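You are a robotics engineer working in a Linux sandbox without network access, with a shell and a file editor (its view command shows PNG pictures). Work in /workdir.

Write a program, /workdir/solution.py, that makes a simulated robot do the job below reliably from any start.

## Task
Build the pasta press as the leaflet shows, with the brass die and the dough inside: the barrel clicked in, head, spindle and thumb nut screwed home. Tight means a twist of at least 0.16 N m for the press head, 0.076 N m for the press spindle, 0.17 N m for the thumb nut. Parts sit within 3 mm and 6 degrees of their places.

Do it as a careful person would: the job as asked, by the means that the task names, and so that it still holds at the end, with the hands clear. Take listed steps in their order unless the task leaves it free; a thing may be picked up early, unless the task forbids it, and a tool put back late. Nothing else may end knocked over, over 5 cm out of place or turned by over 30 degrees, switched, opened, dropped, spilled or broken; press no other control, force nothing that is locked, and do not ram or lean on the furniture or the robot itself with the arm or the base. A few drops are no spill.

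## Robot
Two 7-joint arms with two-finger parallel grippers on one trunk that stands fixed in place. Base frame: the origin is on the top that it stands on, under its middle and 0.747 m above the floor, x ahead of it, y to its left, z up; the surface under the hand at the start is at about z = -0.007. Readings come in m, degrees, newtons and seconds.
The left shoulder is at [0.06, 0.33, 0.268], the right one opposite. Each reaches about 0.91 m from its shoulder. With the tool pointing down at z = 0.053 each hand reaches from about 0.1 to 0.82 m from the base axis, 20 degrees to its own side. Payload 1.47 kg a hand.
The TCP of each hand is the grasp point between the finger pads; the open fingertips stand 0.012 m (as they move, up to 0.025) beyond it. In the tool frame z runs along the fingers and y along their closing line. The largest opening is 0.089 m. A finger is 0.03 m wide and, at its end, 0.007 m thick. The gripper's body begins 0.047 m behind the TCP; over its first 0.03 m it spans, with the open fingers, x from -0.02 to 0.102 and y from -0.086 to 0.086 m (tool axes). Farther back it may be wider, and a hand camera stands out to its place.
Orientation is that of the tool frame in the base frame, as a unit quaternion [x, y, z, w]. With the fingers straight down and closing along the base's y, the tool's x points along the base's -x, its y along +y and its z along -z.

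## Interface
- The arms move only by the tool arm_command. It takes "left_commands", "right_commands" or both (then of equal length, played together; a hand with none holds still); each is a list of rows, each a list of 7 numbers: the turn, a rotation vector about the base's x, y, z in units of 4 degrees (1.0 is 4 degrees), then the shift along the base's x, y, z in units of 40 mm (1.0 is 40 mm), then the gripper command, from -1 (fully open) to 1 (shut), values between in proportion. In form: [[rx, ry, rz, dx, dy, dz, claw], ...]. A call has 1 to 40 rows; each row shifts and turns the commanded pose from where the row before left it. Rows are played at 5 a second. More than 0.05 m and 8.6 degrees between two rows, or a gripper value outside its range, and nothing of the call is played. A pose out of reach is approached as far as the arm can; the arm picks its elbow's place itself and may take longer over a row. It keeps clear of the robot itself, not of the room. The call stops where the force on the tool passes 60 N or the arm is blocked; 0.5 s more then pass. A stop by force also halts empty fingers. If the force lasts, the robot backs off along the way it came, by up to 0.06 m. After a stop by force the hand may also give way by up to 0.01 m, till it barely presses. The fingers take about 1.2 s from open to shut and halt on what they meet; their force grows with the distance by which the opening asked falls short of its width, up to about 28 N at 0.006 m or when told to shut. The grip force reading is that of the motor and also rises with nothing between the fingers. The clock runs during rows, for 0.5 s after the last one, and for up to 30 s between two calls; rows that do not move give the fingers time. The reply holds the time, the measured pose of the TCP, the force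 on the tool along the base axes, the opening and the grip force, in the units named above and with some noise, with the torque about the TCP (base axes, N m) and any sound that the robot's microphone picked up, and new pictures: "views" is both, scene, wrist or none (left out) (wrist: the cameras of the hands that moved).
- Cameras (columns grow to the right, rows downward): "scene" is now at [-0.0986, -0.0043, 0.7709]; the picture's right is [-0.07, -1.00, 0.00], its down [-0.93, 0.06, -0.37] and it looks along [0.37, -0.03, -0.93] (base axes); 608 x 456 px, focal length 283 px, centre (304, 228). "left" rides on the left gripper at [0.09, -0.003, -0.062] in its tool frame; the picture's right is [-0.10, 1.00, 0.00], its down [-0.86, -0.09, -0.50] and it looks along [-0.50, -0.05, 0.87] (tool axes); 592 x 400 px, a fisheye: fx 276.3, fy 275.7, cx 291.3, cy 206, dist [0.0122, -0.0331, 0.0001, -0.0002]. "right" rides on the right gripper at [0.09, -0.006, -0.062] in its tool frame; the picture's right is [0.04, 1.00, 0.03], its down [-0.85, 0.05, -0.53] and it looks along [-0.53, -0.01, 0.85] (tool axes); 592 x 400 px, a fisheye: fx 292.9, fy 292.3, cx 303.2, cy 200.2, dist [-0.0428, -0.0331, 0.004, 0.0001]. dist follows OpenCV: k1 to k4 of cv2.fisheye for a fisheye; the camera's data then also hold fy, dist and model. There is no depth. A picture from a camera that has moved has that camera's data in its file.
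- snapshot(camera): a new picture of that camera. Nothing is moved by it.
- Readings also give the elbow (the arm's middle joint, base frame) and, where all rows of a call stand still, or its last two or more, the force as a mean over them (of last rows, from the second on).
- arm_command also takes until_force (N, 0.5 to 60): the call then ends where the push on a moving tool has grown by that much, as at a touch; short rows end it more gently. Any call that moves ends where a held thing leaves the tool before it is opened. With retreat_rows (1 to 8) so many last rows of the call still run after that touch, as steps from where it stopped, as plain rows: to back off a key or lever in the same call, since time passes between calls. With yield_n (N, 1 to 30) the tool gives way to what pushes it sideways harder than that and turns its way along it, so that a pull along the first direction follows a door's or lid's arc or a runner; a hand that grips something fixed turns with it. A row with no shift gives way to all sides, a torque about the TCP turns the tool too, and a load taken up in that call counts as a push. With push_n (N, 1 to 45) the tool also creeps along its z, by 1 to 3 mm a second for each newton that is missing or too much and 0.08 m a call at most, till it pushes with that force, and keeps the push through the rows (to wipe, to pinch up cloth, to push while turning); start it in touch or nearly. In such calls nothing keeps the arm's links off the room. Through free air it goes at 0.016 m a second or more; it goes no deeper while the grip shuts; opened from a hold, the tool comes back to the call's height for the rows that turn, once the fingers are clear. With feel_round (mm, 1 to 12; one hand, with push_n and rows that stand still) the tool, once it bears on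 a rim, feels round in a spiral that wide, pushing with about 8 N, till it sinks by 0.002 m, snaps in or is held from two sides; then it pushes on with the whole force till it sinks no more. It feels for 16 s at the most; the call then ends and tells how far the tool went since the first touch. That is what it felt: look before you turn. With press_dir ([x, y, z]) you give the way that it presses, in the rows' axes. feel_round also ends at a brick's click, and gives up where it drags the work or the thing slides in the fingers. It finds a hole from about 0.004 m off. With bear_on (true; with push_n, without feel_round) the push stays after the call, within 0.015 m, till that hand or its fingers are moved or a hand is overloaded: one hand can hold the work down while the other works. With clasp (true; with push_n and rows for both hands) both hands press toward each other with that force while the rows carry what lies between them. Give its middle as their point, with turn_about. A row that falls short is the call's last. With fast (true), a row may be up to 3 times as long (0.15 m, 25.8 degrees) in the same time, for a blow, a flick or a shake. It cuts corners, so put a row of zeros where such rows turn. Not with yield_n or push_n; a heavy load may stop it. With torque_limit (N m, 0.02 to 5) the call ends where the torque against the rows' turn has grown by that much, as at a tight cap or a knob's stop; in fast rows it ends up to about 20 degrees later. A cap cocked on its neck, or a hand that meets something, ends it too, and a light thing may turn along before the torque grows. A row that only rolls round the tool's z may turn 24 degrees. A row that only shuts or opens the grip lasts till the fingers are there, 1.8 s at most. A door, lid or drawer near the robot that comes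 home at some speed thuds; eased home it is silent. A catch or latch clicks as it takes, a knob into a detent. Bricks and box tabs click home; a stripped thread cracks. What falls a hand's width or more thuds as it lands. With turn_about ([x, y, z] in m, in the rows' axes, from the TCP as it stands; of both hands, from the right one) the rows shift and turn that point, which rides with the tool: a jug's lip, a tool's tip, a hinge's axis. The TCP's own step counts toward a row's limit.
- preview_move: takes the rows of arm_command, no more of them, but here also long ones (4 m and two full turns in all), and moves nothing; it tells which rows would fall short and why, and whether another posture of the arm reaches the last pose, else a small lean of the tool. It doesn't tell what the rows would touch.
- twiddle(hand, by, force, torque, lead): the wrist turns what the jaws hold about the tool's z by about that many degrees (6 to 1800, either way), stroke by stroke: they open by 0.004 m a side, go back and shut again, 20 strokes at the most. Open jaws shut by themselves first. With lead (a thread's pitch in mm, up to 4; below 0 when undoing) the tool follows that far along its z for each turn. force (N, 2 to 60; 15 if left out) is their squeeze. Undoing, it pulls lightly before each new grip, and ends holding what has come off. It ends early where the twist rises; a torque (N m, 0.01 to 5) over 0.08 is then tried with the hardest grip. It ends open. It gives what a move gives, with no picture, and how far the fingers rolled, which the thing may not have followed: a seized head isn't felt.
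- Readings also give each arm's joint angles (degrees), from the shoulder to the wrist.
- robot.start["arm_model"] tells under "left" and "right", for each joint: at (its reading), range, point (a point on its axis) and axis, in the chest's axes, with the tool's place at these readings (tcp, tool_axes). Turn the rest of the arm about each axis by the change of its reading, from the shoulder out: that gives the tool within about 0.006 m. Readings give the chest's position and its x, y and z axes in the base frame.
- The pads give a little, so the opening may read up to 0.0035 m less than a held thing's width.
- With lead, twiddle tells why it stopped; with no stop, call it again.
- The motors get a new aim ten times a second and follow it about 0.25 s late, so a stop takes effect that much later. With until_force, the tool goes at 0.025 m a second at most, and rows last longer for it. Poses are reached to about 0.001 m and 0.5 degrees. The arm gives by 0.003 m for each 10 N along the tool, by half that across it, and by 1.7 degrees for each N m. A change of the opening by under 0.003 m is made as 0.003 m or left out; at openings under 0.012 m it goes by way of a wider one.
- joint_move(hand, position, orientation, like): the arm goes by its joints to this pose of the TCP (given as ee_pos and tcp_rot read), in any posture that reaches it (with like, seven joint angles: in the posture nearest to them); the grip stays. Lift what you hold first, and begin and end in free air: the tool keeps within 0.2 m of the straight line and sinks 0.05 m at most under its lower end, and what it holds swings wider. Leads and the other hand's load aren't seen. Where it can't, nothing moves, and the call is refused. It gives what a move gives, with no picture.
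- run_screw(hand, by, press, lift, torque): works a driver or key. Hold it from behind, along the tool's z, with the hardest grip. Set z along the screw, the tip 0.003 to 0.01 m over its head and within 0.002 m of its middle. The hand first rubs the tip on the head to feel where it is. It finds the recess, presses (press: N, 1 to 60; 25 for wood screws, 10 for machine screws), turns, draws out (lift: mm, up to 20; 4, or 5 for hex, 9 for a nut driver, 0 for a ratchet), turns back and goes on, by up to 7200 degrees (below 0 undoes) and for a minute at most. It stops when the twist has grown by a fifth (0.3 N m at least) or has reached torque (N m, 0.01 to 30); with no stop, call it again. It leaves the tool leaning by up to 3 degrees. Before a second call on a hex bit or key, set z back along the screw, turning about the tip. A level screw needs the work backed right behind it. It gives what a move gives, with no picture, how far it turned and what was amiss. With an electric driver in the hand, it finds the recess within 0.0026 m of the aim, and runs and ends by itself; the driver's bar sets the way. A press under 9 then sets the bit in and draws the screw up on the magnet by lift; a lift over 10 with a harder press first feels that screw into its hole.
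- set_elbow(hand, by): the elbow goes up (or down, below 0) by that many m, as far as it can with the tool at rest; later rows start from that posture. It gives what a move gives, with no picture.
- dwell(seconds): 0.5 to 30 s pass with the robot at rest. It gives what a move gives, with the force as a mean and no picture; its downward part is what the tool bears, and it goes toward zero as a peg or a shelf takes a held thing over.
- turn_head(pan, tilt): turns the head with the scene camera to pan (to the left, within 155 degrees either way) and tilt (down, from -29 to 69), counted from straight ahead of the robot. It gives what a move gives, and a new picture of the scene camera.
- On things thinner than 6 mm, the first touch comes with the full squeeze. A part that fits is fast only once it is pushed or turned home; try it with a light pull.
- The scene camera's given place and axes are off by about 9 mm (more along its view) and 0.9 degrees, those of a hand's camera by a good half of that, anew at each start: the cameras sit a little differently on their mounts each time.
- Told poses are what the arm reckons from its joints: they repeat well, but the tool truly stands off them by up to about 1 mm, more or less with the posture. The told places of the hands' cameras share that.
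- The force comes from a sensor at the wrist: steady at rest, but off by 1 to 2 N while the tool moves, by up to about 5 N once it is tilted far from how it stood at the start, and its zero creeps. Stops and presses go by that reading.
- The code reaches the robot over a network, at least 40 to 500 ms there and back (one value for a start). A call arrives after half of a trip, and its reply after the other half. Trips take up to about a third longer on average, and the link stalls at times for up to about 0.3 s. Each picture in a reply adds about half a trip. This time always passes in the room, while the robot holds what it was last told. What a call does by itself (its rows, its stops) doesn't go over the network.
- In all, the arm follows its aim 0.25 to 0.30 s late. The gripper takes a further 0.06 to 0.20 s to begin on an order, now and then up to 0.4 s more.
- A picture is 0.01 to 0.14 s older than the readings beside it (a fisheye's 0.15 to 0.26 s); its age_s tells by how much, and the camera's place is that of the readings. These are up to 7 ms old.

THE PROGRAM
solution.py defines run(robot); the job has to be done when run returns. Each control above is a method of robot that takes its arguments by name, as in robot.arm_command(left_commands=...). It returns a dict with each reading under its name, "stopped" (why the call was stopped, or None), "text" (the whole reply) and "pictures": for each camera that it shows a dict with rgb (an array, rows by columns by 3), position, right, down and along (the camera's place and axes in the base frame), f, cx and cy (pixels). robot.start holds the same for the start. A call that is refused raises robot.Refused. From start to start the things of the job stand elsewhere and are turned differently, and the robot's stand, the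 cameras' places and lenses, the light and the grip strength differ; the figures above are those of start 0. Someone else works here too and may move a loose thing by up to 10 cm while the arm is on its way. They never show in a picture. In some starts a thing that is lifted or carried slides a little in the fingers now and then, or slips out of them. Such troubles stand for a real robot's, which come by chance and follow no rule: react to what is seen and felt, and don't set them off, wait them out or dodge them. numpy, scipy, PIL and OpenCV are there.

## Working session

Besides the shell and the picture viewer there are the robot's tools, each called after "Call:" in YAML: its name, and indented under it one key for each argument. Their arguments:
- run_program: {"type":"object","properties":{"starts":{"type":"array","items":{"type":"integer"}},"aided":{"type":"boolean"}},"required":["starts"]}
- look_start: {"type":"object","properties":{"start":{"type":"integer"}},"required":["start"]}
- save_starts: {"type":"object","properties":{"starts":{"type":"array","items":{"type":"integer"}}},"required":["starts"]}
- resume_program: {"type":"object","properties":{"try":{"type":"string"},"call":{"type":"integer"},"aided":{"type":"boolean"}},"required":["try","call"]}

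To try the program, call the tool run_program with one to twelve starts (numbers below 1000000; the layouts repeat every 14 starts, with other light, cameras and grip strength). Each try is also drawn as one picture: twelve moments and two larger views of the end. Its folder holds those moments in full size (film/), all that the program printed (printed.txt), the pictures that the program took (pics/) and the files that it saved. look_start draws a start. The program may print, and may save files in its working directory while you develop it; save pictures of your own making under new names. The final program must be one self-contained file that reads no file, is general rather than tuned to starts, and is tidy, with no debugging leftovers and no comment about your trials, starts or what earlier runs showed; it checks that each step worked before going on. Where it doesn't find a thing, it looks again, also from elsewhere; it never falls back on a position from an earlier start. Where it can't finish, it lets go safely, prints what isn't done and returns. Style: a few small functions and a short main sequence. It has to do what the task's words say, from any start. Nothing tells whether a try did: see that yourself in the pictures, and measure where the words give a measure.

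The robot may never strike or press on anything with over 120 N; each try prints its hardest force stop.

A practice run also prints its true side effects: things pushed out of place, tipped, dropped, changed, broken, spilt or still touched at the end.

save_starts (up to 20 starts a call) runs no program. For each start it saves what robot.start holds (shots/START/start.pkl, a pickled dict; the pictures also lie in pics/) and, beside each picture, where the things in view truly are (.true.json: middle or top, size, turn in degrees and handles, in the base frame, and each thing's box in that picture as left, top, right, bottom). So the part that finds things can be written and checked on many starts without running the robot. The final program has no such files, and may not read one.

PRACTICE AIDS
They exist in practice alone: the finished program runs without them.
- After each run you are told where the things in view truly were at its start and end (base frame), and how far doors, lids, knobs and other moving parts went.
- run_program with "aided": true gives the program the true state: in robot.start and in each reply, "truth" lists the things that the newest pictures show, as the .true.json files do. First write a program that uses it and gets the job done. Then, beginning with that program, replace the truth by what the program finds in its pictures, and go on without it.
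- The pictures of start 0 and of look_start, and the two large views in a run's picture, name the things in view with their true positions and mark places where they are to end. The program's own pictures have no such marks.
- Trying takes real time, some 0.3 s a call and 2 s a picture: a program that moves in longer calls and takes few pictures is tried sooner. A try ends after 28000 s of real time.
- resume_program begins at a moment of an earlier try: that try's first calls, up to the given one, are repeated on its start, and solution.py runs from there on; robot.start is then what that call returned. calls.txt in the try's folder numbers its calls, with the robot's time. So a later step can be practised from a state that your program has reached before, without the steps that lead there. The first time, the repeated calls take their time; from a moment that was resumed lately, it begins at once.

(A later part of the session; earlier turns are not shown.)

```bash
cd /workdir && cat src/60_bench.py src/70_steps.py
```

```text
# ---------------------------------------------------------------- the bench

MAST = [Tube(58, -10, 40), Box(-80, 55, 28, 40, 108), Box(-110, 18, 20, 108, 800)]
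ARM_FOOT = [Tube(63, -10, 10), Tube(48, 10, 330)]
SURE = 0.3    # the likeness from which a thing counts as seen


def hand_points(opening):
    """Points on the skin of a hand."""
    half = opening / 2
    shape = [Box(-15, 15, half + 8, 0, 12), Box(-15, 15, half + 15, 12, 50), Box(-18, 18, half + 48, 55, 110),
             Box(-22, 22, 53, 72, 140), Tube(38, 102, 170), Tube(46, 170, 300),
             Box(-57, 78, 22, 104, 144), Box(78, 112, 20, 86, 124)]
    points = np.mgrid[-60:120:7, -98:99:7, 0:300:7].reshape(3, -1).T
    return points[abs(distance(shape, points) + 1) < 3.6]


def find_stand(robot):
    """The rough pose of the stand; the head looks round if the first pictures don't show it."""
    views = [View(picture) for picture in robot.start['pictures'].values()]
    for pan in (None, 0, 50, -50):
        if pan is not None:
            views.append(View(robot.turn_head(pan=pan, tilt=60)['pictures']['scene']))
        rough = search(STAND, views, frame((450, 0, -5)), 750)[0][1]
        score, pose = max((search(STAND, [view], rough, 90)[0] for view in views), key=lambda entry: entry[0])
        if score > 0.13:
            return pose
    raise Trouble('the stand was not found')


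class Bench:
    """The arms that reach the stand, and where the things are, in the stand's own frame."""

    def __init__(self, robot):
        stand = find_stand(robot)
        self.arms = sorted((Arm(robot, side, stand) for side in ('left', 'right')), key=lambda arm: arm.span(stand))
        self.places, self.built, self.active = {}, {}, self.arms[1]
        self.arms = [arm for arm in self.arms if arm is self.arms[0] or arm.span(stand) < 550]
        views = [self.calibrate(arm) for arm in self.arms]
        self.spot(views[-1])

    def use(self, arm):
        if arm is not self.active:
            self.active.travel(stance(self.active.pivots[0] + (280, 0, 0)))
            self.active = arm

    def approach(self, options):
        """Takes the first of these arms and poses that works, and brings that hand above it."""
        for arm, goal in islice(((arm, goal) for arm, goal in options if arm.reaches(goal)), 12):
            self.use(arm)
            if arm.travel(goal) and arm.can_move(goal):
                return arm, goal
        raise Trouble('no hand gets there')

    def tour(self, arm, stops):
        """Pictures from those of these stops that the arm reaches: y, z, heading and lean."""
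        views = []
        for y, z, heading, lean in stops:
            spot = arm.stand @ frame((0, y, 0))
            with suppress(Trouble):
                _, goal = self.approach([(arm, stance((*spot[:2, 3], z), arm.outward(spot) + heading, lean))])
                arm.move(goal)
                views.append(arm.look())
        return views

    def calibrate(self, arm):
        """Measures the stand, its size, and how the arm's camera sits. Gives the pictures."""
        def adjust(shape, cover, reach, rise):
            arm.stand, mount, quality = fit(shape, arm.stand, views, (10, 10, rise, 0, 0, 5, 0.05, *[5] * 3, *[0.5] * 3),
                                            reach, cover)
            arm.mount = arm.mount @ mount
            for view in views:
                view.pose = view.pose @ mount
            return quality

        views = self.tour(arm, [(0, CRUISE, heading, 0) for heading in (-135, -45, 45, 135)])
        arm.stand = search(STAND, views, arm.stand, 90)[0][1]
        adjust(STAND.shape, (), 12, 10)
        views += self.tour(arm, [(0, 185, *attitude) for attitude in ((150, 0), (90, -25), (0, 15), (-90, -25), (-150, 0))])
        adjust(STAND.shape, (), 12, 10)
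        if adjust([RING, *BOLTS], CASTING, 5, 10) < 0.6:
            raise Trouble('the stand could not be measured')
        arm.grip(0)
        spots = [arm.stand @ stance(heading=turn) @ frame((28, 0, RING.top)) for turn in (45, -45, 135, -135)]
        _, goal = self.approach((arm, stance(spot[:3, 3], arm.outward(spot))) for spot in spots)
        arm.move(raised(goal, 10))
        arm.move(raised(goal, -8), 1, until_force=3)
        arm.stand = raised(arm.stand, arm.above(goal))
        arm.rise()
        adjust([RING, *BOLTS], CASTING, 5, 0)
        return views

    def spot(self, views):
        """Notes where the loose parts stand. Gives those that the views show."""
        stand, seen = self.active.stand, {}
        sightings = [(score, kind, inv(stand) @ pose) for kind in PARTS + [SPARE] if kind not in self.built
                     for score, pose in search(kind, views, stand, 390) if score > SURE]
        for _, kind, place in sorted(sightings, key=lambda entry: (entry[1] is SPARE, -entry[0])):
            if kind not in seen and all(norm(place[:2, 3] - other[:2, 3]) > 28 for other in seen.values()):
                seen[kind] = place
        self.places.update(seen)
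        return seen

    def seek(self, kind):
        """Looks for a part anew, from more and more places."""
        views = []
        self.active.grip(WIDEST)
        for y in (0, 190, -190):
            views += self.tour(self.active, [(y, CRUISE, heading, 0) for heading in range(-150, 151, 60)])
            if kind in self.spot(views):
                return
        raise Trouble('it was not found')

    def obstacles(self, arm, kind, behind):
        """The poses and shapes of all that a hand must miss, with the leaflet so far behind the ring."""
        found = [(stance(heading=arm.reply['head pan, tilt'][0]), MAST),
                 (arm.stand @ stance((behind, 0, 0), lean=30), [Box(0, 200, 900, 0, 300)])]
        found += [(frame((*each.pivots[0][:2], 0)), ARM_FOOT) for each in self.arms]
        if kind:
            found += [(arm.stand, STAND.shape)]
            found += [(arm.stand @ place, other.base) for other, place in self.places.items() if other.base]
            found += [(arm.stand @ place, other.shape) for other, place in (self.places | self.built).items()
                      if other is not kind]
        return found

    def seats(self, arm, kind):
        """The poses that a part may have when it has entered the press."""
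        seat = arm.stand @ frame((0, 0, kind.heights[1]))
        if kind is CRANK:
            return [seat @ stance(heading=bearing(self.built[SPINDLE][:, 0]) + turn) @ frame((THROW, 0, 0))
                    for turn in range(0, 360, 90)]
        return [seat @ stance(heading=turn) for turn in ((-90, 90) if kind is BARREL else range(0, 360, 30))]

    def grasps(self, kind):
        """The arms and poses by which a part can be both taken and put in, the best first."""
        options = []
        for arm, (rank, (x, z, width)) in product(self.arms, enumerate(kind.holds)):
            part = arm.stand @ self.places[kind]
            obstacles = self.obstacles(arm, kind, max(self.places[kind][0, 3] + 50, 120))
            skin = hand_points(width * arm.scale + PLAY)
            turns = (0, 10, -10, 180, 170, 190) if kind is CRANK else range(0, 360, 10)
            for turn, lean in product(turns, range(-24, 33, 8)):
                goal = stance(carry(part, (x, 0, z)), bearing(part[:, 0]) + turn, lean)
                goal = raised(goal, max(0, 3 + abs(lean) / 4.5 - z) * bool(lean))
                options.append((strain(arm, goal, skin, obstacles) + abs(lean) / 4 + 2 * rank
                                + (kind is CRANK) * abs(wrapped(turn, 180)) / 5, arm, goal))
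        for cost, arm, goal in sorted(options, key=lambda entry: entry[0]):
            held = inv(arm.stand @ self.places[kind]) @ goal
            if cost < np.inf and arm.reaches(goal) and any(arm.reaches(seat @ held) for seat in self.seats(arm, kind)):
                yield arm, goal


def strain(arm, goal, skin, obstacles):
    """How awkward a pose of the hand is; infinite if the hand would touch something."""
    gap = min(distance(shape, carry(inv(pose) @ goal, skin)).min() for pose, shape in obstacles)
    twist = abs(wrapped(bearing(goal[:, 0]) - arm.outward(goal)))
    return 60 / gap + (twist / 110) ** 2 + arm.span(goal) / 50 if gap > 2 else np.inf


# ---------------------------------------------------------------- the steps

PLAY = 14     # by how much the fingers open wider than the part


def sight(arm, kind, pose, reach):
    """The pose of a part on the bench, from a close look at where it is thought to be."""
    views, shape = [arm.look()], [*kind.shape, *kind.base]
    pose, _, _ = fit(shape, pose, views, (reach, reach, 0, 0, 0, 5 * bool(kind.period)), reach)
    if likeness(kind, shape, pose, np.zeros((1, 3)), views)[0] < 0.2:
        raise Trouble('it is not where it was')
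    return pose


def fetch(bench, kind):
    """Picks a part up. Gives the arm and the part's pose in its hand."""
    arm, goal = bench.approach(bench.grasps(kind))
    part = arm.stand @ bench.places[kind]
    held = inv(goal) @ part
    width = arm.scale * min(kind.holds, key=lambda hold: abs(hold[0] - inv(held)[0, 3]))[2]
    arm.grip(width + PLAY)
    arm.move(raised(goal, 130 - goal[2, 3]))
    for height in (arm.scale * max(solid.top for solid in kind.shape) + part[2, 3] + 10, goal[2, 3]):
        part = sight(arm, kind, part, 8)
        goal = part @ inv(held)
        arm.move(raised(goal, arm.above(goal)))
        arm.move(raised(goal, height - goal[2, 3]), 5, until_force=4)
        if arm.reply['stopped']:
            raise Trouble('the hand met something on its way down')
    held = inv(arm.pose) @ sight(arm, kind, part, 4)
    arm.grip(width - 8 if kind is DOUGH else 0)
    if kind is not DOUGH and abs(arm.width - width) > 4:
        raise Trouble('the fingers did not take it')
    arm.look()
    if kind is CRANK:
        held = stance(heading=-wrapped(bearing(held[:, 0]), 180)) @ held
    held[1, 3] = 0
    bench.places[kind] = inv(arm.stand) @ arm.pose @ held
    arm.move(raised(arm.pose, 35), 8)
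    arm.rise()
    return arm, held


def regard(arm, kind, held):
    """The pose of the part in the hand, which may have slid in the fingers."""
    view = arm.look()
    REC(kind, arm, held)
    return held


def enter(bench, arm, kind, held):
    """Lowers a held part into the press, feeling for the opening if it meets a rim."""
    depth = arm.scale * (kind.heights[0] - kind.heights[1])
    for _ in range(3):
        held = regard(arm, kind, held)
        skin, obstacles = hand_points(arm.width), bench.obstacles(arm, None, 120)
        goals = sorted((seat @ inv(held) for seat in bench.seats(arm, kind)),
                       key=lambda goal: strain(arm, goal, skin, obstacles))
        _, goal = bench.approach((arm, goal) for goal in goals)
        arm.move(raised(goal, depth + 20))
        held = regard(arm, kind, held)
        arm.move(raised(goal, depth + 4), 5)
        arm.move(raised(goal, -1), 2, until_force=3)
        if arm.above(goal) > 2:
            arm.rest(push_n=5, feel_round=4, press_dir=[0, 0, -1])
        regard(arm, kind, held)
        if arm.above(goal) < 2:
            return inv(arm.stand) @ goal @ held
        arm.rise()
    raise Trouble('it did not go in')


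def let_go(arm):
    arm.grip(arm.width + PLAY)
    arm.move(raised(arm.pose, 45), 15)


def tamp(bench, arm, x, z, force):
    """Presses down with the shut fingers to a height. Gives by how much they stop short."""
    spot = arm.stand @ frame((x, 0, z))
    arm.grip(0)
    _, goal = bench.approach([(arm, stance(spot[:3, 3], arm.outward(spot)))])
    arm.move(raised(goal, 40))
    arm.move(raised(goal, 30))
    arm.move(goal, 1.5, until_force=force)
    return arm.above(goal)


def click(bench, arm, kind):
    arm.move(raised(arm.pose, -16), 0.8, until_force=38)
    if 'snap' not in arm.reply['text']:
        let_go(arm)
        tamp(bench, arm, 20, RIM - 16, 44)
        if 'snap' not in arm.reply['text']:
            raise Trouble('it did not click in')
    else:
        let_go(arm)


def drop_in(bench, arm, kind):
    let_go(arm)
    arm.look()
    if tamp(bench, arm, 0, RIM - (12 if kind is PISTON else 4), 4 if kind is DOUGH else 16) > (10 if kind is PISTON else 2):
        raise Trouble('it sticks in the mouth of the barrel')


def screw(bench, arm, kind, torque, lead):
    arm.grip(arm.width + PLAY)
    spot = arm.stand @ frame((0, 0, kind.heights[1] + kind.holds[0][1]))
    arm.move(stance(spot[:3, 3], bearing(arm.pose[:, 0])), 5)
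    arm.move(stance(spot[:3, 3], bearing(arm.pose[:, 0])), 5)
    arm.look()
    for _ in range(8):
        arm.call('twiddle', hand=arm.side, by=1800, torque=torque, lead=min(4, lead * arm.scale))
        if 'stopped:' in arm.reply['text']:
            break
    tight = 'rose to the torque' in arm.reply['text']
    arm.look()
    arm.move(raised(arm.pose, 45), 15)
    view = arm.look()
    if not tight:
        raise Trouble('it did not screw home')


def lay_on(bench, arm, kind):
    let_go(arm)


def sight_square(bench, arm):
    views = bench.tour(arm, [(0, 285, heading, 0) for heading in (-60, 0, 60)])
    turns = [arm.stand @ stance((0, 0, SPINDLE.heights[2]), turn) for turn in range(0, 90, 2)]
    bench.built[SPINDLE] = inv(arm.stand) @ ranked(SPINDLE, SPINDLE.shape, turns, lattice(2, 0.5), views)[0][1]


STEPS = [(BARREL, click), (DIE, drop_in), (DOUGH, drop_in), (PISTON, drop_in),
         (HEAD, partial(screw, torque=0.3, lead=2)), (SPINDLE, partial(screw, torque=0.14, lead=6)),
         (CRANK, lay_on), (NUT, partial(screw, torque=0.3, lead=1.1))]


def install(bench, kind, fasten):
    for attempt in range(3):
        try:
            if attempt or kind not in bench.places:
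                bench.seek(kind)
            arm, held = fetch(bench, kind)
            break
        except Trouble as trouble:
            print(kind.name, trouble)
            bench.active.rise()
    else:
        raise Trouble('not fetched')
    seat = enter(bench, arm, kind, held)
    fasten(bench, arm, kind)
    bench.built[kind] = raised(seat, kind.heights[2] - kind.heights[1])
    arm.rise()
    arm.look()
    if kind is SPINDLE:
        sight_square(bench, arm)


def run(robot):
    bench = Bench(robot)
    for kind, fasten in STEPS:
        install(bench, kind, fasten)
```

```bash
cd /workdir && cat dev/hook.py dev/tail.py dev/env.py build.sh
```

```text
import pickle, builtins, traceback, time as _time
np.set_printoptions(precision=1, suppress=True, linewidth=200)
LOG = []; TRUTH = {}; NCALL = [0]
def dbg(*a):
    with open('dbg.txt', 'a') as f: builtins.print(*a, file=f)
def fmt(p):
    z = p[:3, 2] / norm(p[:3, 2])
    return '(%.1f %.1f %.1f h%.1f t%.1f)' % (*p[:3, 3], bearing(p[:, 0]), np.degrees(np.arccos(np.clip(z[2], -1, 1))) * (1 if p[2, 0] <= 0 else -1))
class Spy:
    def __init__(s, robot):
        s.r = robot; s.start = robot.start; s.Refused = robot.Refused; s.keep(dict(robot.start), 'start')
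    def keep(s, r, tag):
        for t in r.get('truth', []): TRUTH[t['name']] = t
        if r.get('pictures'):
            r = dict(r); r['tag'] = tag; r['n'] = NCALL[0]; LOG.append(r)
    def __getattr__(s, name):
        def f(**kw):
            st = [x.name for x in traceback.extract_stack()[:-1]]
            tag = '/'.join([x for x in st[st.index('run') if 'run' in st else 0:] if x not in ('run', 'call', 'main', 'real_run', '<listcomp>', '<module>', 'g', 'f')][-3:])
            try: r = getattr(s.r, name)(**kw)
            except s.Refused as e:
                NCALL[0] += 1; dbg(NCALL[0], tag, 'REFUSED', e); raise
            NCALL[0] += 1
            h = kw.get('hand') or ('left' if 'left_commands' in kw else 'right' if 'right_commands' in kw else None)
            if name == 'preview_move':
                if not r['text'].startswith('every row'): dbg(NCALL[0], tag, 'PREVIEW', r['text'][:400].replace('\n', ' | '))
            elif h:
                extra = [l[:150] for l in r['text'].split('\n') if not l.startswith(('hardest', 'left_', 'right_', 'chest', 'head pan', 'time', h + ' joints allow', 'pictures'))]
                P = frame(1000 * np.array(r[h + '_ee_pos']), Rotation.from_quat(r[h + '_tcp_rot']).as_rotvec(degrees=True)) @ TIPS
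                dbg(NCALL[0], tag, h[0], 't%.0f' % r['time'], fmt(P), 'F', *r.get(h + '_mean force', r[h + '_ft_force']), 'w%.1f' % (1000 * r[h + '_gripper_width']), r[h + '_finger_force'],
                    'q', *['%d' % v for v in r[h + '_joint angles']], *(['like'] + ['%d' % v for v in kw['like']] if 'like' in kw and abs(np.array(kw['like']) - r[h + '_joint angles']).max() > 8 else []),
                    'L%d' % len(LOG) if r.get('pictures') else '', *extra)
            s.keep(r, tag)
            return r
        return f
def wrap_run(fn):
    def run(robot):
        t = _time.time()
        try: fn(Spy(robot))
        except Exception: dbg(traceback.format_exc()); raise
        finally:
            dbg('real', round(_time.time() - t), 'cpu', round(_time.process_time()))
            pickle.dump(LOG, open('log.pkl', 'wb'))
    return run
TN={'barrel':'press barrel','dough':'pasta dough','piston':'press piston','head':'press head','spindle':'press spindle','crank':'press crank'}
def tru(kind):
    t = {x['name']: x for x in LOG[-1].get('truth', [])}.get(TN.get(kind.name, kind.name))
    return t and 'TRUE %d %d z%d..%d yaw %d tilt %d' % (*np.round(np.array(t['centre'][:2]) * 1e3), *np.round(np.array(t['foot_top_z']) * 1e3), t['yaw'], t['tilt'])
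def REC(kind, arm, held):
    LOG[-1].update(kind=kind.name, held=held.copy(), hand=arm.pose, mount=arm.mount, stand=arm.stand)
    dbg('   held', kind.name, fmt(arm.pose @ held), tru(kind))
def _wrap(name, after=None, before=None, owner=None):
    fn = getattr(owner, name) if owner else globals()[name]
    def g(*a, **k):
        if before: before(*a, **k)
        try: r = fn(*a, **k)
        except Trouble as e:
            if not getattr(e, 'told', 0): dbg('   TROUBLE in', name, e, CUR and tru(CUR[-1])); e.told = 1
            raise
        if after: after(r, *a, **k)
        return r
    setattr(owner, name, g) if owner else globals().__setitem__(name, g)
CUR = []
_wrap('install', before=lambda b, k, *a: (CUR.append(k), dbg('STEP', k.name, 'call', NCALL[0])), after=lambda r, b, k, *a: dbg('DONE', k.name, fmt(b.active.stand @ b.built[k]), tru(k)))
_wrap('look', owner=Arm, after=lambda r, arm: LOG[-1].update(hand=arm.pose, mount=arm.mount, stand=arm.stand, cur=CUR and CUR[-1].name))
_wrap('sight', after=lambda r, arm, k, p, *a: (LOG[-1].update(guess=p, seen=r), dbg('   sight', k.name, fmt(r), tru(k))))
_wrap('calibrate', owner=Bench, after=lambda r, b, arm: dbg('CAL', arm.side, fmt(arm.stand), 'S %.3f' % arm.scale))
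_wrap('spot', owner=Bench, after=lambda r, b, v: dbg('SPOT', *['%s %d %d;' % (k.name, *(b.active.stand @ p)[:2, 3]) for k, p in r.items()]))
for _n in ('fetch', 'enter'): _wrap(_n)
run = wrap_run(run)
import pickle,time,sys,glob,os,copy
for f in sorted(glob.glob('/workdir/src/[0-9]*.py')): exec(compile(open(f).read(),f,'exec'))
np.set_printoptions(precision=2,suppress=True,linewidth=200)
sys.path.insert(0,'/workdir/dev'); from geo import tile
def draw(view,shape,pose,cover=(),k=3,pad=12,size=None,text=''):
    pts,px,n=view.trace(inv(view.pose)@pose,shape,cover)
    x0,y0=int(max(px.real.min()-pad,0)),int(max(px.imag.min()-pad,0))
    im=view.lens['rgb'][y0:int(px.imag.max()+pad),x0:int(px.real.max()+pad),::-1]
    if im.size==0: return np.zeros((10,10,3),np.uint8)
    if size: k=size/max(im.shape[:2])
    im=cv2.resize(im,None,fx=k,fy=k,interpolation=cv2.INTER_CUBIC)
    for p in px: cv2.circle(im,(int((p.real-x0+.5)*k),int((p.imag-y0+.5)*k)),int(len(im)>200),(0,255,0),-1)
    im=im[::-1,::-1].copy() if 'dist' in view.lens else im
    cv2.putText(im,text,(2,12),0,.45,(0,255,255),1)
    return im
def dims(make,p0,obs,cover=(),w=3,its=6):
    """make(p)->shape; obs: list of (view,pose). Gauss-Newton on the dimensions."""
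    p=np.array(p0,float)
    for it in range(its):
        J=[];R=[];W=[]
        for v,pose in obs:
            local=inv(v.pose)@pose; eye=inv(local)[:3,3]
            al=lambda q: np.vstack([e for s in make(q) for e in s.edges(eye)])[:,:3]
            A=al(p); pts,px,n=v.trace(local,make(p),cover)
            idx=norm(A[None]-pts[:,None],axis=2).argmin(1)
            f,t=nearest_edges(v,px,n,w)
            cols=[]
            for e in np.eye(len(p)):
                B=al(p+1e-4*e)
                cols.append(((v.project(carry(local,B[idx]))-px)/n).real*1e4 if len(B)==len(A) else 0*t)
            J.append(np.transpose(cols));R.append(((px-f)/n).real);W.append(t)
        J=np.vstack(J);R=np.concatenate(R);W=np.concatenate(W)/(1+(R/(1.5 if it<3 else .7))**2)
        H=J.T*W@J; p-=np.linalg.solve(H+.3*np.eye(len(p)),J.T@(W*R))
    return p
import json
STARTS=sorted((int(d) for d in os.listdir('/workdir/shots')),key=lambda s:(s%14,s))
def shot(s):
    st=pickle.load(open(f'/workdir/shots/{s}/start.pkl','rb')); T={}
    for f in glob.glob(f'/workdir/shots/{s}/pics/*.true.json'):
        for t in json.load(open(f))['things']: T[t['name']]=t
    return st,T
cv2.setNumThreads(1)
from multiprocessing import Pool
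def pmap(f,xs):
    with Pool(2) as P: return P.map(f,xs,1)
def load(d):
    L=pickle.load(open(d+'/log.pkl','rb')); T={}
    for r in L:
        for t in r.get('truth',[]): T.setdefault(t['name'],t)
    return L,T
SURV=sorted(glob.glob('/workdir/runs/02[67]_*'))
TN={'barrel':'press barrel','dough':'pasta dough','piston':'press piston','head':'press head','spindle':'press spindle','crank':'press crank'}
def true_pose(kind,T,stand):
    t=T.get(TN.get(kind.name,kind.name))
    if t is None: return None
    S=norm(stand[:,0]); P=stance((t['centre'][0]*1e3,t['centre'][1]*1e3,stand[2,3]),t['yaw'])@sized(S)
    return P@frame((37,0,0)) if kind is CRANK else P
def survey_views(d,hands=('left','right'),pick=lambda vp:True):
    L,T=load(d); C=pickle.load(open('/workdir/tmp/cals.pkl','rb'))[d]
    V=[]
    for h in hands:
        for r in L:
            if h in C and 'vp' in r and h in r['pictures'] and pick(r['vp']):
                v=View(r['pictures'][h],C[h][1]); v.vp=r['vp']; v.h=h; V.append(v)
    return V,T,C
cd /workdir; cat src/[0-9]*.py dev/hook.py dev/tail.py > solution.py
```

```bash
cd /workdir && sh build.sh && python -c "import solution"
```

```text
(no output)
```

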